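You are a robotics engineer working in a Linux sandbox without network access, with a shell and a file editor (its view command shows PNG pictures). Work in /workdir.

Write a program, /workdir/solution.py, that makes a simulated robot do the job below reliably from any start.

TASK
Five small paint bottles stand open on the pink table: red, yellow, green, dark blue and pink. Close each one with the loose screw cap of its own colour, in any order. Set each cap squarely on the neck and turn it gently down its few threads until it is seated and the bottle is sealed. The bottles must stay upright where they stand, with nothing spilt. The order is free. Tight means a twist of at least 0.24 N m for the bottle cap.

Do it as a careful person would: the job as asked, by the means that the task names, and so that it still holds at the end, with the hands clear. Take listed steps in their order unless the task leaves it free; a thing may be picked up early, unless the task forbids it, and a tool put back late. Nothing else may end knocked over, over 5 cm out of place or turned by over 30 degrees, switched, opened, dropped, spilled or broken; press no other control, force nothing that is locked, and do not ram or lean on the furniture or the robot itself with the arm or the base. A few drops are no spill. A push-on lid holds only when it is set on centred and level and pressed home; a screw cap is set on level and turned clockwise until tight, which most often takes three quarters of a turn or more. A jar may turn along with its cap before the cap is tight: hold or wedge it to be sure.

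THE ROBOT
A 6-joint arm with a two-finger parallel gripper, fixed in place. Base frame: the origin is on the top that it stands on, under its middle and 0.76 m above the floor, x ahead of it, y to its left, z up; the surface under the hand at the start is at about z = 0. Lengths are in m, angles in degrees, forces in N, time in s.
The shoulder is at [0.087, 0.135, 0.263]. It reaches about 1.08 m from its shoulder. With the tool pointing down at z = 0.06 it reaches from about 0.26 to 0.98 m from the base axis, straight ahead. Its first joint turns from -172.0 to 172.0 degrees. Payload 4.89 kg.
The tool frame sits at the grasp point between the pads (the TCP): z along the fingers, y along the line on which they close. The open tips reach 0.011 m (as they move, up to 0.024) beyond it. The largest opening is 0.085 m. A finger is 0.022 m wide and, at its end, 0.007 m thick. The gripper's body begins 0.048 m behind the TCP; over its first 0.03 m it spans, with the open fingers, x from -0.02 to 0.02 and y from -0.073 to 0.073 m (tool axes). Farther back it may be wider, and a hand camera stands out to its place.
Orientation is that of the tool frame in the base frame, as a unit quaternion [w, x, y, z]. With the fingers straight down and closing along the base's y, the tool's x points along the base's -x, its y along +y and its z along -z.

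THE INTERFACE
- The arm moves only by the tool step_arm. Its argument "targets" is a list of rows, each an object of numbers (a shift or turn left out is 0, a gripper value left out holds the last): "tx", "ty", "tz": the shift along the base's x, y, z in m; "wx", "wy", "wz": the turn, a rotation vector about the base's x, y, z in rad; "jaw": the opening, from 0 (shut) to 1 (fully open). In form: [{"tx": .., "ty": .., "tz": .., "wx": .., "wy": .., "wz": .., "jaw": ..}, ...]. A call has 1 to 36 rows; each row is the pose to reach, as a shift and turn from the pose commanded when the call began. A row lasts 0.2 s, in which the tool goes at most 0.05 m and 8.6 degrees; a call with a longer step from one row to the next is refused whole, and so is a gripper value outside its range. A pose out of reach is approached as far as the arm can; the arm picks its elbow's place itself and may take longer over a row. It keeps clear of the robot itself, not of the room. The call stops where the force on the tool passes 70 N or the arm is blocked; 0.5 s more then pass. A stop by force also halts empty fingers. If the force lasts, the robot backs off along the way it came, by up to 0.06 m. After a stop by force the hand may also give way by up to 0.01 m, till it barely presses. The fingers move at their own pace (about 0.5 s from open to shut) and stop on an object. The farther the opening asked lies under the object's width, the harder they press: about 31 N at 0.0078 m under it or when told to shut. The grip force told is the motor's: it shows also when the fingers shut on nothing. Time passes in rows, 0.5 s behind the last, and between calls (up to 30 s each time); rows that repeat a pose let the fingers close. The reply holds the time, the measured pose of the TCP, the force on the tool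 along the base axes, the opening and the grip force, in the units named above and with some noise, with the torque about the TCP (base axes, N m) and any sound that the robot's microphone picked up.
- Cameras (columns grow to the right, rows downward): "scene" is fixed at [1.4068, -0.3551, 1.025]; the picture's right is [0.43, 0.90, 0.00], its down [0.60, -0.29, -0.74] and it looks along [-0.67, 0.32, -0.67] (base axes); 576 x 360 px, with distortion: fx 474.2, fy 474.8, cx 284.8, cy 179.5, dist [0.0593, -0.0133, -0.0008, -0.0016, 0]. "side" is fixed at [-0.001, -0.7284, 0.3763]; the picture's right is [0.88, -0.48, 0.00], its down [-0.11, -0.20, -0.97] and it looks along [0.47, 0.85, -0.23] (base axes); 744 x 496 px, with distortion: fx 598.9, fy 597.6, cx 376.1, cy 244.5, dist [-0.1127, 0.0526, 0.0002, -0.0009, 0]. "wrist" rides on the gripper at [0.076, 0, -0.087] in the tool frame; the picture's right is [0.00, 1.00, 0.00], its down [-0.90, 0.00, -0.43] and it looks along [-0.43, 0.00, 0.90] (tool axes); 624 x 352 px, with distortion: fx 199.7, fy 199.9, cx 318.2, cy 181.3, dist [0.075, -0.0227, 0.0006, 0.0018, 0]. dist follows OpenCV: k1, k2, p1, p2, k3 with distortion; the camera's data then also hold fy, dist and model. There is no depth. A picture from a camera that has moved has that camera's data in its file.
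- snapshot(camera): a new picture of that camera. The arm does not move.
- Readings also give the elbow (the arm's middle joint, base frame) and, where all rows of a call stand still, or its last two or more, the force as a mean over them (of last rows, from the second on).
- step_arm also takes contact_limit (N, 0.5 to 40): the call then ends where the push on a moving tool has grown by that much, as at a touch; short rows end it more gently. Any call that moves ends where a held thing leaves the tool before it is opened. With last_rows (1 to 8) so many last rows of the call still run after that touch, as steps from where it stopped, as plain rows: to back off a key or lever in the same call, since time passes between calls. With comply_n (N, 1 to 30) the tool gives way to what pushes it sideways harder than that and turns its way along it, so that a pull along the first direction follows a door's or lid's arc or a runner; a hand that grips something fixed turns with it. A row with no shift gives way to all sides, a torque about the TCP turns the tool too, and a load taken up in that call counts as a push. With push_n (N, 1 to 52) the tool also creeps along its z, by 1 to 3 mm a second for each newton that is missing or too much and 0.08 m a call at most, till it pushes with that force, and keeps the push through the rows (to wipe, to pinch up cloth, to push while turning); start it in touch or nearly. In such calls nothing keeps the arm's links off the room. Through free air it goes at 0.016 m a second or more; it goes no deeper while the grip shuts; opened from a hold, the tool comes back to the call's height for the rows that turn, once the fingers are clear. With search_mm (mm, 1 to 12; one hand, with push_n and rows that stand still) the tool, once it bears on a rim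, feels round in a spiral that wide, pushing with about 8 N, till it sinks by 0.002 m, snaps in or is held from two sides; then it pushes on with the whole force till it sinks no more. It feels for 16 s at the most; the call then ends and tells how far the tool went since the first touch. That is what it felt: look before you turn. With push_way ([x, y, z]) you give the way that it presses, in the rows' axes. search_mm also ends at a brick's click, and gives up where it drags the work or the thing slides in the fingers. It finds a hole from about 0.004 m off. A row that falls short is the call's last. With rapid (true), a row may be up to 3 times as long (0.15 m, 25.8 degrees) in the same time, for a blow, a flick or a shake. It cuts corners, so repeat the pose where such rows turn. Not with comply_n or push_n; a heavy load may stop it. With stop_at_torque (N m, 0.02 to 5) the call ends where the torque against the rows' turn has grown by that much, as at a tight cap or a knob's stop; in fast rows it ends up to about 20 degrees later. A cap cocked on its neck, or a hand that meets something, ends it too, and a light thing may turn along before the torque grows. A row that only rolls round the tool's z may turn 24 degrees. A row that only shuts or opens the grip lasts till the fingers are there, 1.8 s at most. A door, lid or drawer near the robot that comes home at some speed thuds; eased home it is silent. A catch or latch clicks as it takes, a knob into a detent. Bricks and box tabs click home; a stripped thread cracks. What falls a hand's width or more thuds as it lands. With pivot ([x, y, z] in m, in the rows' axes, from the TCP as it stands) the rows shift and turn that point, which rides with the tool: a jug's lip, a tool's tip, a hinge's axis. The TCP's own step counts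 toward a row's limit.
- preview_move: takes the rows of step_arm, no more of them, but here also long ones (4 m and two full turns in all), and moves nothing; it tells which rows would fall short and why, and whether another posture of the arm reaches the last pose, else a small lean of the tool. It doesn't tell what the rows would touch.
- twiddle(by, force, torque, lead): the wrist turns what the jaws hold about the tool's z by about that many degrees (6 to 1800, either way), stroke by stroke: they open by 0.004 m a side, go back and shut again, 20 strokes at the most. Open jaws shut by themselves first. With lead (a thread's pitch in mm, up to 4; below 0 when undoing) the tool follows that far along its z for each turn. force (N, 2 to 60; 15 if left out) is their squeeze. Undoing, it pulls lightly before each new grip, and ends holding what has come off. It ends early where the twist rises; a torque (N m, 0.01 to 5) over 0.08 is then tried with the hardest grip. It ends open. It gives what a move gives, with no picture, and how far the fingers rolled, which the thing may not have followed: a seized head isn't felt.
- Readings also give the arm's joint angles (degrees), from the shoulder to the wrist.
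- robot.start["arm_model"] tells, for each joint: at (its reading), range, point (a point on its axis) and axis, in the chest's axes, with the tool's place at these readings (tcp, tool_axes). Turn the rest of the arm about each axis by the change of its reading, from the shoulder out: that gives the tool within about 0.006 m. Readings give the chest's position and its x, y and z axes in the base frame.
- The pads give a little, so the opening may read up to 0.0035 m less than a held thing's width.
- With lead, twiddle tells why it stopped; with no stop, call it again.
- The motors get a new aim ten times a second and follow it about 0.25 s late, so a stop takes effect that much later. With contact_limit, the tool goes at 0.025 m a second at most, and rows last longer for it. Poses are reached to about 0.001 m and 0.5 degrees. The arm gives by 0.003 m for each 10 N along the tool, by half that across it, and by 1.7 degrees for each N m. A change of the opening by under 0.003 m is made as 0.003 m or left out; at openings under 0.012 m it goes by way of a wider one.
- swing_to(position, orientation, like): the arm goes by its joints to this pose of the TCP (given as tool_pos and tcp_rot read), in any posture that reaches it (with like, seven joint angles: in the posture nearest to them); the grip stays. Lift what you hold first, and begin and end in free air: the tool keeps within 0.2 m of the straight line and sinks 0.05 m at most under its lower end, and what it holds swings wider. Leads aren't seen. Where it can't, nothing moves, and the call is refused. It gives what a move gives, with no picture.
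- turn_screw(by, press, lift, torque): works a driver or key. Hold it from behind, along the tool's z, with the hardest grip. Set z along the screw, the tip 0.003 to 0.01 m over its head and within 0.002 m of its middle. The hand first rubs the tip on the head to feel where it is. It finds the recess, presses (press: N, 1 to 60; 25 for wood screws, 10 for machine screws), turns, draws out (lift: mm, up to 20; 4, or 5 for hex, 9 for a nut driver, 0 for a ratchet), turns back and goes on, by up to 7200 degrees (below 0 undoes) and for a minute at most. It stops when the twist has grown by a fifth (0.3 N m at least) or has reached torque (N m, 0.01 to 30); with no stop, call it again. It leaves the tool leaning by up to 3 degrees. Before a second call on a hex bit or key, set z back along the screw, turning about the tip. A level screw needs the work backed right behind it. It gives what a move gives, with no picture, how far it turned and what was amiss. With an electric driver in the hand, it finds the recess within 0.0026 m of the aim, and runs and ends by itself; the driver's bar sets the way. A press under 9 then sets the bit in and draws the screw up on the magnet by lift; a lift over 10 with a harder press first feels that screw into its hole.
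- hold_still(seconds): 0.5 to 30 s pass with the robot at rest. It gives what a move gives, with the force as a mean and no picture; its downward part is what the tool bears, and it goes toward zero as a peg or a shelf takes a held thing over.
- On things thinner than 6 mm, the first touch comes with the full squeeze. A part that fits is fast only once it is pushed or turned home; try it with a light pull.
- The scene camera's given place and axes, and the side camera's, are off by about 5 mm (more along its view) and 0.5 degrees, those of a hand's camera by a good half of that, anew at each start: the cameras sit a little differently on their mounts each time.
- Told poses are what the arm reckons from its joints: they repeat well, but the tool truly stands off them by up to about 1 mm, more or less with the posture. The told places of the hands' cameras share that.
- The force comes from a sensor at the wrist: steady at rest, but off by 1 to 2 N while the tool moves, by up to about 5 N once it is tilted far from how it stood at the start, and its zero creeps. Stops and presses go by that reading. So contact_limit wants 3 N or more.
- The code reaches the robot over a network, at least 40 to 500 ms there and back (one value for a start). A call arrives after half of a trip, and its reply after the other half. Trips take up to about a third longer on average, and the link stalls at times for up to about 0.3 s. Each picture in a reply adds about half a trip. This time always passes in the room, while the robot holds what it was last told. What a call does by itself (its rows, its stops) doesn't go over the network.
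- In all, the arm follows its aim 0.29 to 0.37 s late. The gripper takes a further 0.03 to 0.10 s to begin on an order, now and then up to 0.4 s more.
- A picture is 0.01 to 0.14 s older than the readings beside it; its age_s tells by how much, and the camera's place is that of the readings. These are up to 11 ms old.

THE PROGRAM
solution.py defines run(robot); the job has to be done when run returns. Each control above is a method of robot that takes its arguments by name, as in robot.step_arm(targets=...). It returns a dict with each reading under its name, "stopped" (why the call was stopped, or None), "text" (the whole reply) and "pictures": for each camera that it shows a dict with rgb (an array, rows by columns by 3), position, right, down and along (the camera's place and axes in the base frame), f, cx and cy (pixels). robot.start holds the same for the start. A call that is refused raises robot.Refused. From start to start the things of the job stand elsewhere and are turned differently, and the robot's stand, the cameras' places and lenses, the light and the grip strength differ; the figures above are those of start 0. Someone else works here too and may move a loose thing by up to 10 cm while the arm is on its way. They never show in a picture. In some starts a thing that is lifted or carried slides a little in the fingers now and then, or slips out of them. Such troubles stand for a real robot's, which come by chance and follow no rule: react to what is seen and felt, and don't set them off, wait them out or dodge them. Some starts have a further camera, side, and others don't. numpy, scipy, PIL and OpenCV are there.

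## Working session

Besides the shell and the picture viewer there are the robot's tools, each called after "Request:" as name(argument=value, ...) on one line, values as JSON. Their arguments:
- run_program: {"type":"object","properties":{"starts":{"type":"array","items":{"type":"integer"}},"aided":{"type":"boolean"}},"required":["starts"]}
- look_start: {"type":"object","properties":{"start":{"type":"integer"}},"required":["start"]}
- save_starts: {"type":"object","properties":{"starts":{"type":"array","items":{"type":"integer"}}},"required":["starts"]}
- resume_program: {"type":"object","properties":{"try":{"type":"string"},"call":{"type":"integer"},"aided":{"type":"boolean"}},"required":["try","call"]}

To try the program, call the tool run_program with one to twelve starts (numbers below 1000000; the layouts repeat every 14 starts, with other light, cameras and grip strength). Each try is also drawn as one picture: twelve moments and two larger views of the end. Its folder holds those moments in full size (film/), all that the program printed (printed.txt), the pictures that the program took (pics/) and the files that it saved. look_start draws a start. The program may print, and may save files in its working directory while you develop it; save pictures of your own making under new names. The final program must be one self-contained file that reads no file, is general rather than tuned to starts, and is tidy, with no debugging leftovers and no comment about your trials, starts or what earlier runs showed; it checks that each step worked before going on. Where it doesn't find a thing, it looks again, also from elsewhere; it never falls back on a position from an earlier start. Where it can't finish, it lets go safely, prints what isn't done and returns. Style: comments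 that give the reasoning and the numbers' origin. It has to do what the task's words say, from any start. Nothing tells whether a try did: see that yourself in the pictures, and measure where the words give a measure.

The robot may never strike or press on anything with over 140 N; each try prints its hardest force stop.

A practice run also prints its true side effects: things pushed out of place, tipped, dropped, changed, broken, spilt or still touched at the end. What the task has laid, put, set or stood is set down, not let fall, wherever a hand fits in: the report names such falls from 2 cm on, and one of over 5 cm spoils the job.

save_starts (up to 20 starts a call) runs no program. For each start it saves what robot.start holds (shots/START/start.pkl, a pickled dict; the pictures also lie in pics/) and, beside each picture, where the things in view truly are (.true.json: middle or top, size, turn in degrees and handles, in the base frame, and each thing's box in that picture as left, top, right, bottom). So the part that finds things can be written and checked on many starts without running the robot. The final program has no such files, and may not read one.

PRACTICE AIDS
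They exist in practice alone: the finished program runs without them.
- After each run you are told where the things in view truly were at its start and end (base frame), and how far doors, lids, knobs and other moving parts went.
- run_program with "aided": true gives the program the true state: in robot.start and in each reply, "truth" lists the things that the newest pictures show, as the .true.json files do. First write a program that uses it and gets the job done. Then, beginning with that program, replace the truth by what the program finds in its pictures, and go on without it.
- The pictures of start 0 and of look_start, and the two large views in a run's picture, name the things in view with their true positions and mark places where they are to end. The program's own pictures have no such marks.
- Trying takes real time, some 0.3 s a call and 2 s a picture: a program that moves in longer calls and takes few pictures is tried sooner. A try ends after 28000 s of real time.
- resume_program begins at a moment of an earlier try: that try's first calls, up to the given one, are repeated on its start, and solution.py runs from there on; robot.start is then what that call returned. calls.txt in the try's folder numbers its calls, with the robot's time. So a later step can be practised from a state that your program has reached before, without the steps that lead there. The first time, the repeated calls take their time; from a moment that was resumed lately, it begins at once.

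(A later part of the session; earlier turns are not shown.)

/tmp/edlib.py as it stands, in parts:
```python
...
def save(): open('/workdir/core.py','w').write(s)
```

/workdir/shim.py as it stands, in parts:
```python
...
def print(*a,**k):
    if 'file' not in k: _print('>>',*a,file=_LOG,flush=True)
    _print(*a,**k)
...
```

Request:
run_program(starts=[120,121,122,123,124,125,126,127,128,129,130,131])

```text
start 120: the program ran to its end; ended at 1208 s after 702 calls; force stops 0; side effects: none; picture: runs/037_start120/film.png
truly, at the start (base frame, m): bottle of green watercolour middle [0.545, -0.219, 0.055], turned 104.0 degrees; bottle of red watercolour middle [0.482, -0.055, 0.055], turned -103.0 degrees; bottle of yellow watercolour middle [0.39, -0.113, 0.055], turned -177.0 degrees; bottle of dark blue watercolour middle [0.269, -0.431, 0.055], turned -147.0 degrees; bottle of pink watercolour middle [0.864, 0.291, 0.055], turned 58.0 degrees; scalloped card middle [0.37, 0.075, 0.001], turned 20.0 degrees; bottle cap middle [0.587, -0.163, 0.008], turned 45.0 degrees; bottle cap middle [0.693, -0.057, 0.008], turned 45.0 degrees; stacked paper cup middle [0.231, -0.005, 0.025], turned 169.0 degrees; stacked paper cup middle [0.23, -0.01, 0.026], turned -159.0 degrees; stacked paper cup middle [0.229, -0.016, 0.027], turned -5.0 degrees; stacked paper cup middle [0.228, -0.021, 0.027], turned -20.0 degrees; stacked paper cup middle [0.227, -0.027, 0.028], turned 154.0 degrees; stacked paper cup middle [0.226, -0.032, 0.029], turned 175.0 degrees; innermost cup of the lying stack middle [0.225, -0.037, 0.03], turned -13.0 degrees; green-hub syringe middle [0.69, 0.221, 0.005], turned -49.0 degrees
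truly, at the end (base frame, m): bottle of green watercolour middle [0.544, -0.218, 0.055], turned 81.0 degrees; bottle of red watercolour middle [0.481, -0.051, 0.055], turned -117.0 degrees; bottle of yellow watercolour middle [0.389, -0.113, 0.055], turned 158.0 degrees; bottle of dark blue watercolour middle [0.266, -0.433, 0.055], turned -173.0 degrees; bottle of pink watercolour middle [0.863, 0.292, 0.055], turned 48.0 degrees; bottle cap middle [0.863, 0.292, 0.106], turned 144.0 degrees; needle guard middle [0.811, 0.347, 0.003], turned 115.0 degrees; yellow-hub syringe plunger middle [0.706, 0.293, 0.007], slid to 0.0255 (shut 0.0, open 0.053); sponge middle [0.799, 0.417, 0.016]; green-hub syringe plunger middle [0.714, 0.242, 0.006], slid to -0.0 (shut 0.0, open 0.053); green-hub syringe middle [0.69, 0.221, 0.005], turned -49.0 degrees; yellow-hub syringe middle [0.668, 0.25, 0.005], turned -42.0 degrees; blank scalloped card middle [0.596, 0.316, 0.001], turned -155.0 degrees; bowl middle [0.707, 0.53, 0.026], turned 45.0 degrees; lab beaker middle [0.569, 0.463, 0.048], turned 75.0 degrees; spare paper cup middle [0.481, 0.375, 0.029], turned 65.0 degrees
truly, parts that move: blue-hub syringe plunger slides from 0 (shut) to 53 (open) mm: 30.6 at the start, 30.6 to 30.6 on the way, 30.6 at the end; turntable plate turns from 0 (shut) to 360 (open) degrees: -0 at the start, -0 to -0 on the way, -0 at the end; green-hub syringe plunger slides from 0 (shut) to 53 (open) mm: -0 at the start, -0 to -0 on the way, -0 at the end; yellow-hub syringe plunger slides from 0 (shut) to 53 (open) mm: 25.5 at the start, 25.5 to 25.5 on the way, 25.5 at the end
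The dark blue bottle is closed, with a twist of 0.28 N m.
The red bottle is closed, with a twist of 0.28 N m.
The yellow bottle is closed, with a twist of 0.29 N m.
The green bottle is closed, with a twist of 0.28 N m.
The pink bottle is closed, with a twist of 0.28 N m.

start 121: the program ran to its end; ended at 990 s after 564 calls; force stops 0; side effects: none; picture: runs/037_start121/film.png
truly, at the start (base frame, m): bottle of green watercolour middle [0.754, -0.02, 0.055], turned -143.0 degrees; bottle of red watercolour middle [0.266, -0.361, 0.055], turned -121.0 degrees; bottle of yellow watercolour middle [0.463, -0.151, 0.055], turned -180.0 degrees; bottle of dark blue watercolour middle [0.211, -0.493, 0.055], turned 51.0 degrees; bottle of pink watercolour middle [0.609, 0.063, 0.055], turned 109.0 degrees; bottle cap middle [0.587, -0.163, 0.008], turned 45.0 degrees; bottle cap middle [0.481, -0.269, 0.008], turned 45.0 degrees; bottle cap middle [0.693, -0.057, 0.008], turned 45.0 degrees; bottle cap middle [0.375, -0.375, 0.008], turned 45.0 degrees
truly, at the end (base frame, m): bottle of green watercolour middle [0.755, -0.023, 0.055], turned -171.0 degrees; bottle of red watercolour middle [0.264, -0.361, 0.055], turned -138.0 degrees; bottle of yellow watercolour middle [0.463, -0.15, 0.055], turned 169.0 degrees; bottle of dark blue watercolour middle [0.213, -0.494, 0.055], turned 38.0 degrees; bottle of pink watercolour middle [0.609, 0.06, 0.055], turned 84.0 degrees; bottle cap middle [0.609, 0.06, 0.106], turned 11.0 degrees; bottle cap middle [0.755, -0.023, 0.106], turned -150.0 degrees; bottle cap middle [0.463, -0.15, 0.106], turned 121.0 degrees; needle guard middle [0.641, 0.221, 0.005], turned -42.0 degrees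; scalloped card middle [0.37, 0.075, 0.001], turned 20.0 degrees; green-hub syringe middle [0.69, 0.221, 0.005], turned -49.0 degrees; yellow-hub syringe middle [0.668, 0.25, 0.005], turned -42.0 degrees; green-hub syringe plunger middle [0.714, 0.242, 0.006], slid to -0.0 (shut 0.0, open 0.053); blank scalloped card middle [0.596, 0.316, 0.001], turned -155.0 degrees; yellow-hub syringe plunger middle [0.706, 0.293, 0.007], slid to 0.0255 (shut 0.0, open 0.053); spare paper cup middle [0.481, 0.375, 0.029], turned 65.0 degrees
truly, parts that move: blue-hub syringe plunger slides from 0 (shut) to 53 (open) mm: 30.6 at the start, 30.6 to 30.6 on the way, 30.6 at the end; turntable plate turns from 0 (shut) to 360 (open) degrees: -0 at the start, -0 to -0 on the way, -0 at the end; green-hub syringe plunger slides from 0 (shut) to 53 (open) mm: -0 at the start, -0 to -0 on the way, -0 at the end; yellow-hub syringe plunger slides from 0 (shut) to 53 (open) mm: 25.5 at the start, 25.5 to 25.5 on the way, 25.5 at the end
The dark blue bottle is closed, with a twist of 0.33 N m.
The red bottle is closed, with a twist of 0.28 N m.
The yellow bottle is closed, with a twist of 0.28 N m.
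The green bottle is closed, with a twist of 0.29 N m.
The pink bottle is closed, with a twist of 0.33 N m.

start 122: the program ran to its end; ended at 745 s after 445 calls; force stops 0; side effects: none; picture: runs/037_start122/film.png
truly, at the start (base frame, m): bottle of green watercolour middle [0.544, -0.124, 0.055], turned -168.0 degrees; bottle of red watercolour middle [0.462, -0.18, 0.055], turned -4.0 degrees; bottle of yellow watercolour middle [0.348, -0.247, 0.055], turned 169.0 degrees; bottle of dark blue watercolour middle [0.305, -0.416, 0.055], turned -103.0 degrees; bottle of pink watercolour middle [0.906, 0.134, 0.055], turned -39.0 degrees; scalloped card middle [0.37, 0.075, 0.001], turned 20.0 degrees; spare paper cup middle [0.481, 0.375, 0.029], turned 65.0 degrees; cup of dark blue water middle [0.303, 0.348, 0.029], turned 139.0 degrees; cup of yellow water middle [0.23, 0.293, 0.029], turned 92.0 degrees; stacked paper cup middle [0.231, -0.005, 0.025], turned 169.0 degrees; stacked paper cup middle [0.23, -0.01, 0.026], turned -159.0 degrees; cup of red water middle [0.173, 0.223, 0.029], turned 45.0 degrees; stacked paper cup middle [0.229, -0.016, 0.027], turned -5.0 degrees; cup of green water middle [0.361, 0.417, 0.029], turned -174.0 degrees; blank scalloped card middle [0.596, 0.317, 0.001], turned -155.0 degrees; stacked paper cup middle [0.228, -0.021, 0.027], turned -20.0 degrees
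truly, at the end (base frame, m): bottle of green watercolour middle [0.544, -0.123, 0.055], turned -175.0 degrees; bottle of red watercolour middle [0.464, -0.18, 0.055], turned -13.0 degrees; bottle of yellow watercolour middle [0.348, -0.247, 0.055], turned 161.0 degrees; bottle of dark blue watercolour middle [0.305, -0.415, 0.055], turned -110.0 degrees; bottle of pink watercolour middle [0.904, 0.133, 0.055], turned -45.0 degrees; bottle cap middle [0.904, 0.133, 0.106], turned 137.0 degrees; green-hub syringe plunger middle [0.714, 0.242, 0.006], slid to -0.0 (shut 0.0, open 0.053); green-hub syringe middle [0.69, 0.221, 0.005], turned -49.0 degrees; yellow-hub syringe plunger middle [0.706, 0.293, 0.007], slid to 0.0255 (shut 0.0, open 0.053); yellow-hub syringe middle [0.668, 0.25, 0.005], turned -42.0 degrees; needle guard middle [0.811, 0.347, 0.003], turned 115.0 degrees; sponge middle [0.799, 0.417, 0.016]; blank scalloped card middle [0.596, 0.317, 0.001], turned -155.0 degrees; bottle cap middle [0.544, -0.123, 0.106], turned 113.0 degrees
truly, parts that move: blue-hub syringe plunger slides from 0 (shut) to 53 (open) mm: 30.6 at the start, 30.6 to 30.6 on the way, 30.6 at the end; turntable plate turns from 0 (shut) to 360 (open) degrees: -0 at the start, -0 to -0 on the way, -0 at the end; green-hub syringe plunger slides from 0 (shut) to 53 (open) mm: -0 at the start, -0 to -0 on the way, -0 at the end; yellow-hub syringe plunger slides from 0 (shut) to 53 (open) mm: 25.5 at the start, 25.5 to 25.5 on the way, 25.5 at the end
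The dark blue bottle is closed, with a twist of 0.28 N m.
The red bottle is closed, with a twist of 0.33 N m.
The yellow bottle is closed, with a twist of 0.27 N m.
The green bottle is closed, with a twist of 0.33 N m.
The pink bottle is closed, with a twist of 0.28 N m.

start 123: the program ran to its end; ended at 1145 s after 698 calls; force stops 0; side effects: none; picture: runs/037_start123/film.png
truly, at the start (base frame, m): bottle of green watercolour middle [0.78, 0.165, 0.055], turned -141.0 degrees; bottle of red watercolour middle [0.605, -0.234, 0.055], turned -89.0 degrees; bottle of yellow watercolour middle [0.786, -0.059, 0.055], turned 77.0 degrees; bottle of dark blue watercolour middle [0.31, -0.479, 0.055], turned 155.0 degrees; bottle of pink watercolour middle [0.601, 0.138, 0.055], turned 6.0 degrees; bottle cap middle [0.728, -0.021, 0.008], turned 45.0 degrees; scalloped card middle [0.405, 0.111, 0.001], turned 20.0 degrees; green-hub syringe middle [0.725, 0.257, 0.005], turned -49.0 degrees; bottle cap middle [0.622, -0.127, 0.008], turned 45.0 degrees; bottle cap middle [0.834, 0.085, 0.008], turned 45.0 degrees; green-hub syringe plunger middle [0.749, 0.277, 0.006], slid to -0.0 (shut 0.0, open 0.053); yellow-hub syringe middle [0.703, 0.286, 0.005], turned -42.0 degrees; blank scalloped card middle [0.632, 0.352, 0.001], turned -155.0 degrees; yellow-hub syringe plunger middle [0.741, 0.328, 0.007], slid to 0.0255 (shut 0.0, open 0.053); spare paper cup middle [0.516, 0.41, 0.029], turned 65.0 degrees; stacked paper cup middle [0.266, 0.03, 0.025], turned 169.0 degrees
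truly, at the end (base frame, m): bottle of green watercolour middle [0.781, 0.162, 0.055], turned -168.0 degrees; bottle of red watercolour middle [0.604, -0.237, 0.055], turned -120.0 degrees; bottle of yellow watercolour middle [0.788, -0.06, 0.055], turned 55.0 degrees; bottle of dark blue watercolour middle [0.31, -0.48, 0.055], turned 147.0 degrees; bottle of pink watercolour middle [0.6, 0.141, 0.055], turned -1.0 degrees; bottle cap middle [0.6, 0.141, 0.106], turned 142.0 degrees; bottle cap middle [0.781, 0.162, 0.106], turned -56.0 degrees; scalloped card middle [0.405, 0.111, 0.001], turned 20.0 degrees; needle guard middle [0.677, 0.256, 0.005], turned -42.0 degrees; blank scalloped card middle [0.632, 0.352, 0.001], turned -155.0 degrees; spare paper cup middle [0.516, 0.41, 0.029], turned 65.0 degrees; yellow-hub syringe middle [0.703, 0.286, 0.005], turned -42.0 degrees; green-hub syringe middle [0.725, 0.257, 0.005], turned -49.0 degrees; green-hub syringe plunger middle [0.749, 0.277, 0.006], slid to -0.0 (shut 0.0, open 0.053); bottle cap middle [0.788, -0.06, 0.106], turned -45.0 degrees; stacked paper cup middle [0.266, 0.03, 0.025], turned 169.0 degrees
truly, parts that move: green-hub syringe plunger slides from 0 (shut) to 53 (open) mm: -0 at the start, -0 to -0 on the way, -0 at the end; yellow-hub syringe plunger slides from 0 (shut) to 53 (open) mm: 25.5 at the start, 25.5 to 25.5 on the way, 25.5 at the end; blue-hub syringe plunger slides from 0 (shut) to 53 (open) mm: 30.6 at the start, 30.6 to 30.6 on the way, 30.6 at the end; turntable plate turns from 0 (shut) to 360 (open) degrees: -0 at the start, -0 to -0 on the way, -0 at the end
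The dark blue bottle is closed, with a twist of 0.33 N m.
The red bottle is closed, with a twist of 0.29 N m.
The yellow bottle is closed, with a twist of 0.29 N m.
The green bottle is closed, with a twist of 0.34 N m.
The pink bottle is closed, with a twist of 0.29 N m.

start 124: the program ran to its end; ended at 1004 s after 516 calls; force stops 0; side effects: none; picture: runs/037_start124/film.png
truly, at the start (base frame, m): bottle of green watercolour middle [0.524, 0.214, 0.055], turned -30.0 degrees; bottle of red watercolour middle [0.514, -0.121, 0.055], turned 125.0 degrees; bottle of yellow watercolour middle [0.443, -0.25, 0.055], turned -65.0 degrees; bottle of dark blue watercolour middle [0.287, -0.371, 0.055], turned -21.0 degrees; bottle of pink watercolour middle [0.915, 0.294, 0.055], turned -10.0 degrees; bottle cap middle [0.41, -0.339, 0.008], turned 45.0 degrees; bottle cap middle [0.516, -0.233, 0.008], turned 45.0 degrees; blue-hub syringe middle [0.227, -0.199, 0.005], turned 149.0 degrees; blue-hub syringe plunger middle [0.195, -0.253, 0.007], slid to 0.0306 (shut 0.0, open 0.053); bottle cap middle [0.622, -0.127, 0.008], turned 45.0 degrees; cocktail stick middle [0.156, -0.157, 0.001], turned 145.0 degrees; innermost cup of the lying stack middle [0.26, -0.002, 0.03], turned -13.0 degrees; stacked paper cup middle [0.261, 0.003, 0.029], turned 175.0 degrees; needle guard middle [0.129, -0.272, 0.003], turned 115.0 degrees; stacked paper cup middle [0.262, 0.009, 0.028], turned 154.0 degrees; stacked paper cup middle [0.263, 0.014, 0.027], turned -20.0 degrees
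truly, at the end (base frame, m): bottle of green watercolour middle [0.523, 0.215, 0.055], turned -35.0 degrees; bottle of red watercolour middle [0.512, -0.12, 0.055], turned 106.0 degrees; bottle of yellow watercolour middle [0.438, -0.247, 0.055], turned -90.0 degrees; bottle of dark blue watercolour middle [0.285, -0.371, 0.055], turned -31.0 degrees; bottle of pink watercolour middle [0.915, 0.296, 0.055], turned -15.0 degrees; bottle cap middle [0.915, 0.296, 0.106], turned 144.0 degrees; needle guard middle [0.847, 0.382, 0.003], turned 115.0 degrees; green-hub syringe plunger middle [0.749, 0.277, 0.006], slid to -0.0 (shut 0.0, open 0.053); yellow-hub syringe plunger middle [0.741, 0.328, 0.007], slid to 0.0255 (shut 0.0, open 0.053); green-hub syringe middle [0.725, 0.257, 0.005], turned -49.0 degrees; yellow-hub syringe middle [0.703, 0.286, 0.005], turned -42.0 degrees; sponge middle [0.834, 0.453, 0.016]; blank scalloped card middle [0.632, 0.352, 0.001], turned -155.0 degrees; bottle cap middle [0.523, 0.215, 0.106], turned 153.0 degrees; bowl middle [0.742, 0.566, 0.026], turned 45.0 degrees; lab beaker middle [0.605, 0.499, 0.048], turned 75.0 degrees
truly, parts that move: blue-hub syringe plunger slides from 0 (shut) to 53 (open) mm: 30.6 at the start, 30.6 to 30.6 on the way, 30.6 at the end; turntable plate turns from 0 (shut) to 360 (open) degrees: -0 at the start, -0 to -0 on the way, -0 at the end; green-hub syringe plunger slides from 0 (shut) to 53 (open) mm: -0 at the start, -0 to -0 on the way, -0 at the end; yellow-hub syringe plunger slides from 0 (shut) to 53 (open) mm: 25.5 at the start, 25.5 to 25.5 on the way, 25.5 at the end
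The dark blue bottle is closed, with a twist of 0.28 N m.
The red bottle is closed, with a twist of 0.29 N m.
The yellow bottle is closed, with a twist of 0.29 N m.
The green bottle is closed, with a twist of 0.34 N m.
The pink bottle is closed, with a twist of 0.34 N m.

start 125: the program ran to its end; ended at 875 s after 537 calls; force stops 1, the hardest at 78 N; side effects: none; picture: runs/037_start125/film.png
truly, at the start (base frame, m): bottle of green watercolour middle [0.852, 0.182, 0.055], turned -7.0 degrees; bottle of red watercolour middle [0.353, -0.29, 0.055], turned 22.0 degrees; bottle of yellow watercolour middle [0.537, -0.106, 0.055], turned 21.0 degrees; bottle of dark blue watercolour middle [0.261, -0.47, 0.055], turned 123.0 degrees; bottle of pink watercolour middle [0.975, 0.139, 0.055], turned 29.0 degrees; innermost cup of the lying stack middle [0.296, -0.037, 0.03], turned -13.0 degrees; stacked paper cup middle [0.297, -0.032, 0.029], turned 175.0 degrees; stacked paper cup middle [0.298, -0.027, 0.028], turned 154.0 degrees; stacked paper cup middle [0.299, -0.021, 0.027], turned -20.0 degrees; stacked paper cup middle [0.3, -0.016, 0.027], turned -5.0 degrees; stacked paper cup middle [0.301, -0.01, 0.026], turned -159.0 degrees; stacked paper cup middle [0.302, -0.005, 0.025], turned 169.0 degrees; scalloped card middle [0.44, 0.075, 0.001], turned 20.0 degrees; bottle cap middle [0.658, -0.163, 0.008], turned 45.0 degrees; bottle cap middle [0.551, -0.269, 0.008], turned 45.0 degrees; blue-hub syringe middle [0.262, -0.235, 0.005], turned 149.0 degrees
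truly, at the end (base frame, m): bottle of green watercolour middle [0.855, 0.183, 0.055], turned -37.0 degrees; bottle of red watercolour middle [0.358, -0.29, 0.055], turned -9.0 degrees; bottle of yellow watercolour middle [0.539, -0.107, 0.055], turned 3.0 degrees; bottle of dark blue watercolour middle [0.261, -0.471, 0.055], turned 110.0 degrees; bottle of pink watercolour middle [0.98, 0.143, 0.055], turned 7.0 degrees; bottle cap middle [0.539, -0.107, 0.106], turned 116.0 degrees; scalloped card middle [0.44, 0.075, 0.001], turned 20.0 degrees; innermost cup of the lying stack middle [0.296, -0.037, 0.03], turned -13.0 degrees; stacked paper cup middle [0.297, -0.032, 0.029], turned 175.0 degrees; stacked paper cup middle [0.298, -0.027, 0.028], turned 154.0 degrees; stacked paper cup middle [0.299, -0.021, 0.027], turned -20.0 degrees; bottle cap middle [0.358, -0.29, 0.106], turned 83.0 degrees; stacked paper cup middle [0.3, -0.016, 0.027], turned -5.0 degrees; stacked paper cup middle [0.301, -0.01, 0.026], turned -159.0 degrees; stacked paper cup middle [0.302, -0.005, 0.025], turned 169.0 degrees; blue-hub syringe middle [0.262, -0.235, 0.005], turned 149.0 degrees
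truly, parts that move: blue-hub syringe plunger slides from 0 (shut) to 53 (open) mm: 30.6 at the start, 30.6 to 30.6 on the way, 30.6 at the end; turntable plate turns from 0 (shut) to 360 (open) degrees: -0 at the start, -0 to -0 on the way, -0 at the end; green-hub syringe plunger slides from 0 (shut) to 53 (open) mm: -0 at the start, -0 to -0 on the way, -0 at the end; yellow-hub syringe plunger slides from 0 (shut) to 53 (open) mm: 25.5 at the start, 25.5 to 25.5 on the way, 25.5 at the end
The dark blue bottle is closed, with a twist of 0.28 N m.
The red bottle is closed, with a twist of 0.28 N m.
Setback at the yellow bottle: the press on the cap was cut short.
The green bottle is closed, with a twist of 0.29 N m.
The pink bottle is closed, with a twist of 0.28 N m.
The yellow bottle is closed, with a twist of 0.27 N m.

start 126: the program ran to its end; ended at 889 s after 533 calls; force stops 0; side effects: none; picture: runs/037_start126/film.png
truly, at the start (base frame, m): bottle of green watercolour middle [0.665, -0.165, 0.055], turned -72.0 degrees; bottle of red watercolour middle [0.516, -0.028, 0.055], turned -11.0 degrees; bottle of yellow watercolour middle [0.619, -0.016, 0.055], turned 68.0 degrees; bottle of dark blue watercolour middle [0.317, -0.125, 0.055], turned -22.0 degrees; bottle of pink watercolour middle [0.868, 0.156, 0.055], turned -159.0 degrees; bottle cap middle [0.516, -0.233, 0.008], turned 45.0 degrees; innermost cup of the lying stack middle [0.26, -0.002, 0.03], turned -13.0 degrees; bottle cap middle [0.622, -0.127, 0.008], turned 45.0 degrees; stacked paper cup middle [0.261, 0.003, 0.029], turned 175.0 degrees; stacked paper cup middle [0.262, 0.009, 0.028], turned 154.0 degrees; stacked paper cup middle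 [0.263, 0.014, 0.027], turned -20.0 degrees; stacked paper cup middle [0.264, 0.02, 0.027], turned -5.0 degrees; stacked paper cup middle [0.265, 0.025, 0.026], turned -159.0 degrees; stacked paper cup middle [0.266, 0.03, 0.025], turned 169.0 degrees; scalloped card middle [0.405, 0.111, 0.001], turned 20.0 degrees; bottle cap middle [0.41, -0.339, 0.008], turned 45.0 degrees
truly, at the end (base frame, m): bottle of green watercolour middle [0.665, -0.165, 0.055], turned -92.0 degrees; bottle of red watercolour middle [0.516, -0.03, 0.055], turned -29.0 degrees; bottle of yellow watercolour middle [0.619, -0.015, 0.055], turned 54.0 degrees; bottle of dark blue watercolour middle [0.318, -0.127, 0.055], turned -37.0 degrees; bottle of pink watercolour middle [0.872, 0.153, 0.055], turned 179.0 degrees; bottle cap middle [0.872, 0.153, 0.106], turned -154.0 degrees; green-hub syringe middle [0.725, 0.257, 0.005], turned -49.0 degrees; green-hub syringe plunger middle [0.749, 0.277, 0.006], slid to -0.0 (shut 0.0, open 0.053); needle guard middle [0.677, 0.257, 0.005], turned -42.0 degrees; bottle cap middle [0.619, -0.015, 0.106], turned -61.0 degrees; yellow-hub syringe middle [0.703, 0.286, 0.005], turned -42.0 degrees; yellow-hub syringe plunger middle [0.741, 0.328, 0.007], slid to 0.0255 (shut 0.0, open 0.053); needle guard middle [0.847, 0.382, 0.003], turned 115.0 degrees; blank scalloped card middle [0.632, 0.352, 0.001], turned -155.0 degrees; sponge middle [0.834, 0.453, 0.016]; bottle cap middle [0.516, -0.03, 0.106], turned 139.0 degrees
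truly, parts that move: blue-hub syringe plunger slides from 0 (shut) to 53 (open) mm: 30.6 at the start, 30.6 to 30.6 on the way, 30.6 at the end; turntable plate turns from 0 (shut) to 360 (open) degrees: -0 at the start, -0 to -0 on the way, -0 at the end; green-hub syringe plunger slides from 0 (shut) to 53 (open) mm: -0 at the start, -0 to -0 on the way, -0 at the end; yellow-hub syringe plunger slides from 0 (shut) to 53 (open) mm: 25.5 at the start, 25.5 to 25.5 on the way, 25.5 at the end
The dark blue bottle is closed, with a twist of 0.35 N m.
The red bottle is closed, with a twist of 0.33 N m.
The yellow bottle is closed, with a twist of 0.35 N m.
The green bottle is closed, with a twist of 0.28 N m.
The pink bottle is closed, with a twist of 0.27 N m.

start 127: the program ran to its end; ended at 835 s after 451 calls; force stops 0; side effects: none; picture: runs/037_start127/film.png
truly, at the start (base frame, m): bottle of green watercolour middle [0.479, 0.008, 0.055], turned 85.0 degrees; bottle of red watercolour middle [0.325, -0.199, 0.055], turned -90.0 degrees; bottle of yellow watercolour middle [0.492, -0.089, 0.055], turned -126.0 degrees; bottle of dark blue watercolour middle [0.246, -0.355, 0.055], turned 152.0 degrees; bottle of pink watercolour middle [0.933, 0.179, 0.055], turned -160.0 degrees; scalloped card middle [0.37, 0.075, 0.001], turned 20.0 degrees; needle guard middle [0.641, 0.221, 0.005], turned -42.0 degrees; bottle cap middle [0.693, -0.057, 0.008], turned 45.0 degrees; green-hub syringe middle [0.69, 0.221, 0.005], turned -49.0 degrees; bottle cap middle [0.587, -0.163, 0.008], turned 45.0 degrees; yellow-hub syringe middle [0.668, 0.25, 0.005], turned -42.0 degrees; green-hub syringe plunger middle [0.714, 0.242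, 0.006], slid to -0.0 (shut 0.0, open 0.053); blank scalloped card middle [0.596, 0.316, 0.001], turned -155.0 degrees; bottle cap middle [0.799, 0.049, 0.008], turned 45.0 degrees; yellow-hub syringe plunger middle [0.706, 0.293, 0.007], slid to 0.0255 (shut 0.0, open 0.053); stacked paper cup middle [0.231, -0.005, 0.025], turned 169.0 degrees
truly, at the end (base frame, m): bottle of green watercolour middle [0.479, 0.01, 0.055], turned 76.0 degrees; bottle of red watercolour middle [0.324, -0.2, 0.055], turned -99.0 degrees; bottle of yellow watercolour middle [0.493, -0.087, 0.055], turned -137.0 degrees; bottle of dark blue watercolour middle [0.246, -0.356, 0.055], turned 138.0 degrees; bottle of pink watercolour middle [0.934, 0.18, 0.055], turned -171.0 degrees; bottle cap middle [0.934, 0.18, 0.106], turned 136.0 degrees; green-hub syringe plunger middle [0.714, 0.242, 0.006], slid to -0.0 (shut 0.0, open 0.053); needle guard middle [0.811, 0.347, 0.003], turned 115.0 degrees; green-hub syringe middle [0.69, 0.221, 0.005], turned -49.0 degrees; yellow-hub syringe plunger middle [0.706, 0.293, 0.007], slid to 0.0255 (shut 0.0, open 0.053); yellow-hub syringe middle [0.668, 0.25, 0.005], turned -42.0 degrees; sponge middle [0.799, 0.417, 0.016]; needle guard middle [0.641, 0.221, 0.005], turned -42.0 degrees; blank scalloped card middle [0.596, 0.316, 0.001], turned -155.0 degrees; bowl middle [0.707, 0.53, 0.026], turned 45.0 degrees
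truly, parts that move: green-hub syringe plunger slides from 0 (shut) to 53 (open) mm: -0 at the start, -0 to -0 on the way, -0 at the end; yellow-hub syringe plunger slides from 0 (shut) to 53 (open) mm: 25.5 at the start, 25.5 to 25.5 on the way, 25.5 at the end; blue-hub syringe plunger slides from 0 (shut) to 53 (open) mm: 30.6 at the start, 30.6 to 30.6 on the way, 30.6 at the end; turntable plate turns from 0 (shut) to 360 (open) degrees: -0 at the start, -0 to -0 on the way, -0 at the end
The dark blue bottle is closed, with a twist of 0.35 N m.
The red bottle is closed, with a twist of 0.35 N m.
The yellow bottle is closed, with a twist of 0.38 N m.
The green bottle is closed, with a twist of 0.27 N m.
The pink bottle is closed, with a twist of 0.27 N m.

start 128: the program ran to its end; ended at 884 s after 502 calls; force stops 0; side effects: none; picture: runs/037_start128/film.png
truly, at the start (base frame, m): bottle of green watercolour middle [0.644, 0.193, 0.055], turned 102.0 degrees; bottle of red watercolour middle [0.472, -0.197, 0.055], turned -179.0 degrees; bottle of yellow watercolour middle [0.598, -0.304, 0.055], turned 113.0 degrees; bottle of dark blue watercolour middle [0.548, -0.155, 0.055], turned 158.0 degrees; bottle of pink watercolour middle [0.747, 0.007, 0.055], turned -161.0 degrees; blue-hub syringe plunger middle [0.23, -0.288, 0.007], slid to 0.0306 (shut 0.0, open 0.053); bottle cap middle [0.445, -0.375, 0.008], turned 45.0 degrees; blue-hub syringe middle [0.262, -0.235, 0.005], turned 149.0 degrees; needle guard middle [0.164, -0.307, 0.003], turned 115.0 degrees; cocktail stick middle [0.191, -0.192, 0.001], turned 145.0 degrees; cocktail stick middle [0.167, -0.177, 0.001], turned 152.0 degrees; bottle cap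 middle [0.552, -0.269, 0.008], turned 45.0 degrees; paper towel middle [0.007, -0.297, 0.0], its own corners [[0.017, -0.438, 0.0], [0.148, -0.287, 0.0], [-0.003, -0.156, 0.0], [-0.134, -0.307, 0.0]], 100% lying open
truly, at the end (base frame, m): bottle of green watercolour middle [0.647, 0.192, 0.055], turned 76.0 degrees; bottle of red watercolour middle [0.472, -0.199, 0.055], turned 152.0 degrees; bottle of yellow watercolour middle [0.599, -0.305, 0.055], turned 96.0 degrees; bottle of dark blue watercolour middle [0.55, -0.154, 0.055], turned 139.0 degrees; bottle of pink watercolour middle [0.745, 0.007, 0.055], turned -171.0 degrees; bottle cap middle [0.745, 0.007, 0.106], turned 122.0 degrees; bottle cap middle [0.647, 0.192, 0.106], turned 171.0 degrees; bottle cap middle [0.55, -0.154, 0.106], turned 153.0 degrees; needle guard middle [0.712, 0.221, 0.005], turned -42.0 degrees; green-hub syringe middle [0.76, 0.221, 0.005], turned -49.0 degrees; green-hub syringe plunger middle [0.784, 0.242, 0.006], slid to -0.0 (shut 0.0, open 0.053); yellow-hub syringe middle [0.738, 0.25, 0.005], turned -42.0 degrees; bottle cap middle [0.472, -0.199, 0.106], turned -131.0 degrees; scalloped card middle [0.44, 0.075, 0.001], turned 20.0 degrees; yellow-hub syringe plunger middle [0.777, 0.293, 0.007], slid to 0.0255 (shut 0.0, open 0.053); blank scalloped card middle [0.667, 0.317, 0.001], turned -155.0 degrees
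truly, parts that move: blue-hub syringe plunger slides from 0 (shut) to 53 (open) mm: 30.6 at the start, 30.6 to 30.6 on the way, 30.6 at the end; turntable plate turns from 0 (shut) to 360 (open) degrees: -0 at the start, -0 to -0 on the way, -0 at the end; green-hub syringe plunger slides from 0 (shut) to 53 (open) mm: -0 at the start, -0 to -0 on the way, -0 at the end; yellow-hub syringe plunger slides from 0 (shut) to 53 (open) mm: 25.5 at the start, 25.5 to 25.5 on the way, 25.5 at the end
The dark blue bottle is closed, with a twist of 0.35 N m.
The red bottle is closed, with a twist of 0.27 N m.
The yellow bottle is closed, with a twist of 0.29 N m.
The green bottle is closed, with a twist of 0.33 N m.
The pink bottle is closed, with a twist of 0.28 N m.

start 129: the program ran to its end; ended at 1165 s after 671 calls; force stops 0; side effects: none; picture: runs/037_start129/film.png
truly, at the start (base frame, m): bottle of green watercolour middle [0.606, -0.234, 0.055], turned 158.0 degrees; bottle of red watercolour middle [0.467, -0.127, 0.055], turned -57.0 degrees; bottle of yellow watercolour middle [0.534, -0.074, 0.055], turned 142.0 degrees; bottle of dark blue watercolour middle [0.211, -0.472, 0.055], turned 117.0 degrees; bottle of pink watercolour middle [0.666, 0.105, 0.055], turned 17.0 degrees; bottle cap middle [0.481, -0.269, 0.008], turned 45.0 degrees; bottle cap middle [0.375, -0.375, 0.008], turned 45.0 degrees; bottle cap middle [0.587, -0.163, 0.008], turned 45.0 degrees; bottle cap middle [0.693, -0.057, 0.008], turned 45.0 degrees
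truly, at the end (base frame, m): bottle of green watercolour middle [0.607, -0.235, 0.055], turned 154.0 degrees; bottle of red watercolour middle [0.466, -0.124, 0.055], turned -63.0 degrees; bottle of yellow watercolour middle [0.534, -0.076, 0.055], turned 112.0 degrees; bottle of dark blue watercolour middle [0.211, -0.471, 0.055], turned 100.0 degrees; bottle of pink watercolour middle [0.665, 0.105, 0.055], turned 11.0 degrees; bottle cap middle [0.665, 0.105, 0.106], turned 134.0 degrees; bottle cap middle [0.534, -0.076, 0.106], turned -9.0 degrees; needle guard middle [0.641, 0.221, 0.005], turned -42.0 degrees; green-hub syringe middle [0.69, 0.221, 0.005], turned -49.0 degrees; yellow-hub syringe middle [0.668, 0.25, 0.005], turned -42.0 degrees; green-hub syringe plunger middle [0.714, 0.242, 0.006], slid to -0.0 (shut 0.0, open 0.053); blank scalloped card middle [0.596, 0.317, 0.001], turned -155.0 degrees; bottle cap middle [0.466, -0.124, 0.106], turned -179.0 degrees; yellow-hub syringe plunger middle [0.706, 0.293, 0.007], slid to 0.0255 (shut 0.0, open 0.053); scalloped card middle [0.37, 0.075, 0.001], turned 20.0 degrees; spare paper cup middle [0.481, 0.375, 0.029], turned 65.0 degrees
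truly, parts that move: blue-hub syringe plunger slides from 0 (shut) to 53 (open) mm: 30.6 at the start, 30.6 to 30.6 on the way, 30.6 at the end; turntable plate turns from 0 (shut) to 360 (open) degrees: -0 at the start, -0 to -0 on the way, -0 at the end; green-hub syringe plunger slides from 0 (shut) to 53 (open) mm: -0 at the start, -0 to -0 on the way, -0 at the end; yellow-hub syringe plunger slides from 0 (shut) to 53 (open) mm: 25.5 at the start, 25.5 to 25.5 on the way, 25.5 at the end
The dark blue bottle is closed, with a twist of 0.27 N m.
The red bottle is closed, with a twist of 0.28 N m.
The yellow bottle is closed, with a twist of 0.27 N m.
The green bottle is closed, with a twist of 0.34 N m.
The pink bottle is closed, with a twist of 0.28 N m.

start 130: the program ran to its end; ended at 847 s after 492 calls; force stops 0; side effects: none; picture: runs/037_start130/film.png
truly, at the start (base frame, m): bottle of green watercolour middle [0.551, -0.22, 0.055], turned 84.0 degrees; bottle of red watercolour middle [0.352, -0.14, 0.055], turned 85.0 degrees; bottle of yellow watercolour middle [0.529, -0.083, 0.055], turned -13.0 degrees; bottle of dark blue watercolour middle [0.132, -0.457, 0.055], turned -30.0 degrees; bottle of pink watercolour middle [0.641, 0.083, 0.055], turned -103.0 degrees; scalloped card middle [0.405, 0.04, 0.001], turned 20.0 degrees; spare paper cup middle [0.516, 0.339, 0.029], turned 65.0 degrees; blank scalloped card middle [0.632, 0.281, 0.001], turned -155.0 degrees; yellow-hub syringe middle [0.703, 0.215, 0.005], turned -42.0 degrees; green-hub syringe middle [0.725, 0.186, 0.005], turned -49.0 degrees; green-hub syringe plunger middle [0.749, 0.207, 0.006], slid to -0.0 (shut 0.0, open 0.053); cup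 of dark blue water middle [0.338, 0.313, 0.029], turned 139.0 degrees; yellow-hub syringe plunger middle [0.741, 0.258, 0.007], slid to 0.0255 (shut 0.0, open 0.053); cup of green water middle [0.396, 0.382, 0.029], turned -174.0 degrees; cup of yellow water middle [0.265, 0.258, 0.029], turned 92.0 degrees; lab beaker middle [0.605, 0.428, 0.048], turned 75.0 degrees
truly, at the end (base frame, m): bottle of green watercolour middle [0.556, -0.22, 0.055], turned 55.0 degrees; bottle of red watercolour middle [0.354, -0.14, 0.055], turned 69.0 degrees; bottle of yellow watercolour middle [0.532, -0.084, 0.055], turned -23.0 degrees; bottle of dark blue watercolour middle [0.133, -0.459, 0.055], turned -43.0 degrees; bottle of pink watercolour middle [0.644, 0.079, 0.055], turned -132.0 degrees; bottle cap middle [0.644, 0.079, 0.106], turned 111.0 degrees; bottle cap middle [0.532, -0.084, 0.106], turned 57.0 degrees; needle guard middle [0.677, 0.186, 0.005], turned -42.0 degrees; yellow-hub syringe middle [0.703, 0.215, 0.005], turned -42.0 degrees; green-hub syringe middle [0.725, 0.186, 0.005], turned -49.0 degrees; blank scalloped card middle [0.632, 0.281, 0.001], turned -155.0 degrees; scalloped card middle [0.405, 0.04, 0.001], turned 20.0 degrees; green-hub syringe plunger middle [0.749, 0.207, 0.006], slid to -0.0 (shut 0.0, open 0.053); spare paper cup middle [0.516, 0.339, 0.029], turned 65.0 degrees; yellow-hub syringe plunger middle [0.741, 0.258, 0.007], slid to 0.0255 (shut 0.0, open 0.053); bottle cap middle [0.556, -0.22, 0.106], turned 86.0 degrees
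truly, parts that move: green-hub syringe plunger slides from 0 (shut) to 53 (open) mm: -0 at the start, -0 to -0 on the way, -0 at the end; yellow-hub syringe plunger slides from 0 (shut) to 53 (open) mm: 25.5 at the start, 25.5 to 25.5 on the way, 25.5 at the end; blue-hub syringe plunger slides from 0 (shut) to 53 (open) mm: 30.6 at the start, 30.6 to 30.6 on the way, 30.6 at the end; turntable plate turns from 0 (shut) to 360 (open) degrees: -0 at the start, -0 to -0 on the way, -0 at the end
The dark blue bottle is closed, with a twist of 0.28 N m.
The red bottle is closed, with a twist of 0.29 N m.
The yellow bottle is closed, with a twist of 0.28 N m.
The green bottle is closed, with a twist of 0.28 N m.
The pink bottle is closed, with a twist of 0.27 N m.

start 131: the program ran to its end; ended at 905 s after 455 calls; force stops 0; side effects: none; picture: runs/037_start131/film.png
truly, at the start (base frame, m): bottle of green watercolour middle [0.486, -0.038, 0.055], turned 168.0 degrees; bottle of red watercolour middle [0.269, -0.28, 0.055], turned -164.0 degrees; bottle of yellow watercolour middle [0.598, -0.051, 0.055], turned -21.0 degrees; bottle of dark blue watercolour middle [0.335, -0.092, 0.055], turned 149.0 degrees; bottle of pink watercolour middle [0.881, 0.116, 0.055], turned 159.0 degrees; scalloped card middle [0.37, 0.075, 0.001], turned 20.0 degrees; blank scalloped card middle [0.596, 0.317, 0.001], turned -155.0 degrees; yellow-hub syringe middle [0.668, 0.25, 0.005], turned -42.0 degrees; green-hub syringe middle [0.69, 0.221, 0.005], turned -49.0 degrees; spare paper cup middle [0.481, 0.375, 0.029], turned 65.0 degrees; green-hub syringe plunger middle [0.714, 0.242, 0.006], slid to -0.0 (shut 0.0, open 0.053); yellow-hub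 syringe plunger middle [0.706, 0.293, 0.007], slid to 0.0255 (shut 0.0, open 0.053); bottle cap middle [0.693, -0.057, 0.008], turned 45.0 degrees; cup of dark blue water middle [0.303, 0.348, 0.029], turned 139.0 degrees; stacked paper cup middle [0.231, -0.005, 0.025], turned 169.0 degrees; stacked paper cup middle [0.23, -0.01, 0.026], turned -159.0 degrees
truly, at the end (base frame, m): bottle of green watercolour middle [0.485, -0.036, 0.055], turned 158.0 degrees; bottle of red watercolour middle [0.27, -0.277, 0.055], turned -176.0 degrees; bottle of yellow watercolour middle [0.596, -0.05, 0.055], turned -36.0 degrees; bottle of dark blue watercolour middle [0.332, -0.088, 0.055], turned 131.0 degrees; bottle of pink watercolour middle [0.878, 0.117, 0.055], turned 140.0 degrees; bottle cap middle [0.878, 0.117, 0.106], turned -163.0 degrees; green-hub syringe plunger middle [0.714, 0.242, 0.006], slid to -0.0 (shut 0.0, open 0.053); green-hub syringe middle [0.69, 0.221, 0.005], turned -49.0 degrees; yellow-hub syringe middle [0.668, 0.25, 0.005], turned -42.0 degrees; yellow-hub syringe plunger middle [0.706, 0.293, 0.007], slid to 0.0255 (shut 0.0, open 0.053); bottle cap middle [0.596, -0.05, 0.106], turned 133.0 degrees; sponge middle [0.799, 0.417, 0.016]; blank scalloped card middle [0.596, 0.317, 0.001], turned -155.0 degrees; bottle cap middle [0.485, -0.036, 0.106], turned 119.0 degrees
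truly, parts that move: green-hub syringe plunger slides from 0 (shut) to 53 (open) mm: -0 at the start, -0 to -0 on the way, -0 at the end; yellow-hub syringe plunger slides from 0 (shut) to 53 (open) mm: 25.5 at the start, 25.5 to 25.5 on the way, 25.5 at the end; blue-hub syringe plunger slides from 0 (shut) to 53 (open) mm: 30.6 at the start, 30.6 to 30.6 on the way, 30.6 at the end; turntable plate turns from 0 (shut) to 360 (open) degrees: -0 at the start, -0 to -0 on the way, -0 at the end
The dark blue bottle is closed, with a twist of 0.29 N m.
The red bottle is closed, with a twist of 0.33 N m.
The yellow bottle is closed, with a twist of 0.32 N m.
The green bottle is closed, with a twist of 0.28 N m.
The pink bottle is closed, with a twist of 0.34 N m.
```

```bash
cd /workdir && md5sum solution.py core.py && ls runs/037_start125 runs/037_start125/film && ls runs/037_start125/pics | tail -3 && python3 -c "
from PIL import Image
import glob
for f in sorted(glob.glob('runs/037_start125/film/*'))[-4:]+['runs/037_start125/film.png']:
    try: print(f, Image.open(f).size)
    except Exception as e: print(f, 'not an image')
"; for s in $(seq 120 131); do echo -n "$s: closed $(grep -c 'is closed' runs/037_start$s/printed.txt), setbacks $(grep -c Setback runs/037_start$s/printed.txt), not done $(grep -c 'Not done' runs/037_start$s/printed.txt)"; echo; done
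```

```text
a7bf7e1c749c3b33511cfe43b46ef9ed  solution.py
a7bf7e1c749c3b33511cfe43b46ef9ed  core.py
runs/037_start125:
calls.txt
film
film.png
pics
printed.txt
solution.py

runs/037_start125/film:
00_0s.png
01_26s.png
02_74s.png
03_104s.png
04_159s.png
05_199s.png
06_277s.png
07_351s.png
08_490s.png
09_611s.png
10_798s.png
11_875s.png
547_wrist.png
586_wrist.json
586_wrist.png
runs/037_start125/film/08_490s.png (640, 400)
runs/037_start125/film/09_611s.png (640, 400)
runs/037_start125/film/10_798s.png (640, 400)
runs/037_start125/film/11_875s.png (640, 400)
runs/037_start125/film.png (1280, 1000)
120: closed 5, setbacks 0, not done 0
121: closed 5, setbacks 0, not done 0
122: closed 5, setbacks 0, not done 0
123: closed 5, setbacks 0, not done 0
124: closed 5, setbacks 0, not done 0
125: closed 5, setbacks 1, not done 0
126: closed 5, setbacks 0, not done 0
127: closed 5, setbacks 0, not done 0
128: closed 5, setbacks 0, not done 0
129: closed 5, setbacks 0, not done 0
130: closed 5, setbacks 0, not done 0
131: closed 5, setbacks 0, not done 0
```

View /workdir/runs/037_start125/film.png

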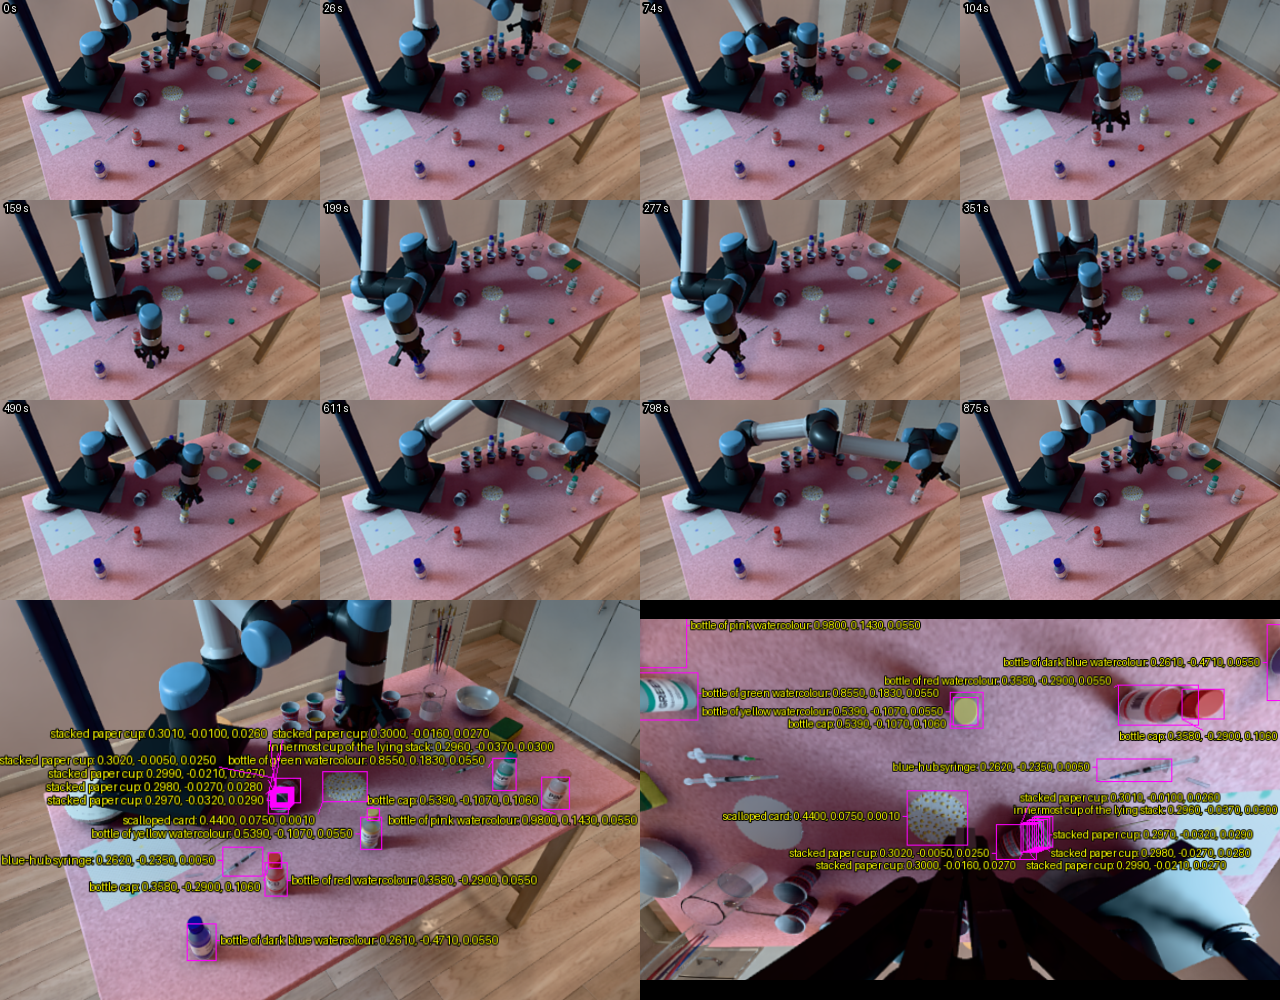

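```bash
cd /workdir && python3 - <<'E'
from PIL import Image, ImageDraw
import glob
starts=list(range(120,132))
for part in (0,1,2):
    W,H=900,520
    sheet=Image.new('RGB',(2*W,2*H))
    for k,s in enumerate(starts[4*part:4*part+4]):
        f=sorted(glob.glob(f'runs/037_start{s}/film/*.png'))[-1]
        im=Image.open(f).convert('RGB').crop((90,82,640,400)).resize((W,H),Image.LANCZOS)
        ImageDraw.Draw(im).text((6,6),f'start {s}',fill=(255,255,0))
        sheet.paste(im,((k%2)*W,(k//2)*H))
    sheet.save(f'/tmp/ends037_{part}.png')
E
head -5 runs/037_start125/calls.txt; grep -n -i "stop" runs/037_start125/calls.txt | head -5; cat runs/037_start125/pics/586_wrist.json
```

```text
1 2.7 s step_arm
2 2.8 s snapshot
3 5.0 s step_arm
4 5.1 s snapshot
5 7.3 s step_arm
{"position": [0.5412, -0.1104, 0.2466], "right": [-0.7165, -0.6976, -0.0029], "down": [-0.6336, 0.6491, 0.421], "along": [-0.2918, 0.3035, -0.9071], "f": 199.7, "cx": 318.2, "cy": 181.3, "fy": 199.9, "dist": [0.075, -0.0227, 0.0006, 0.0018, 0], "model": "radial", "age_s": 0.042}
```

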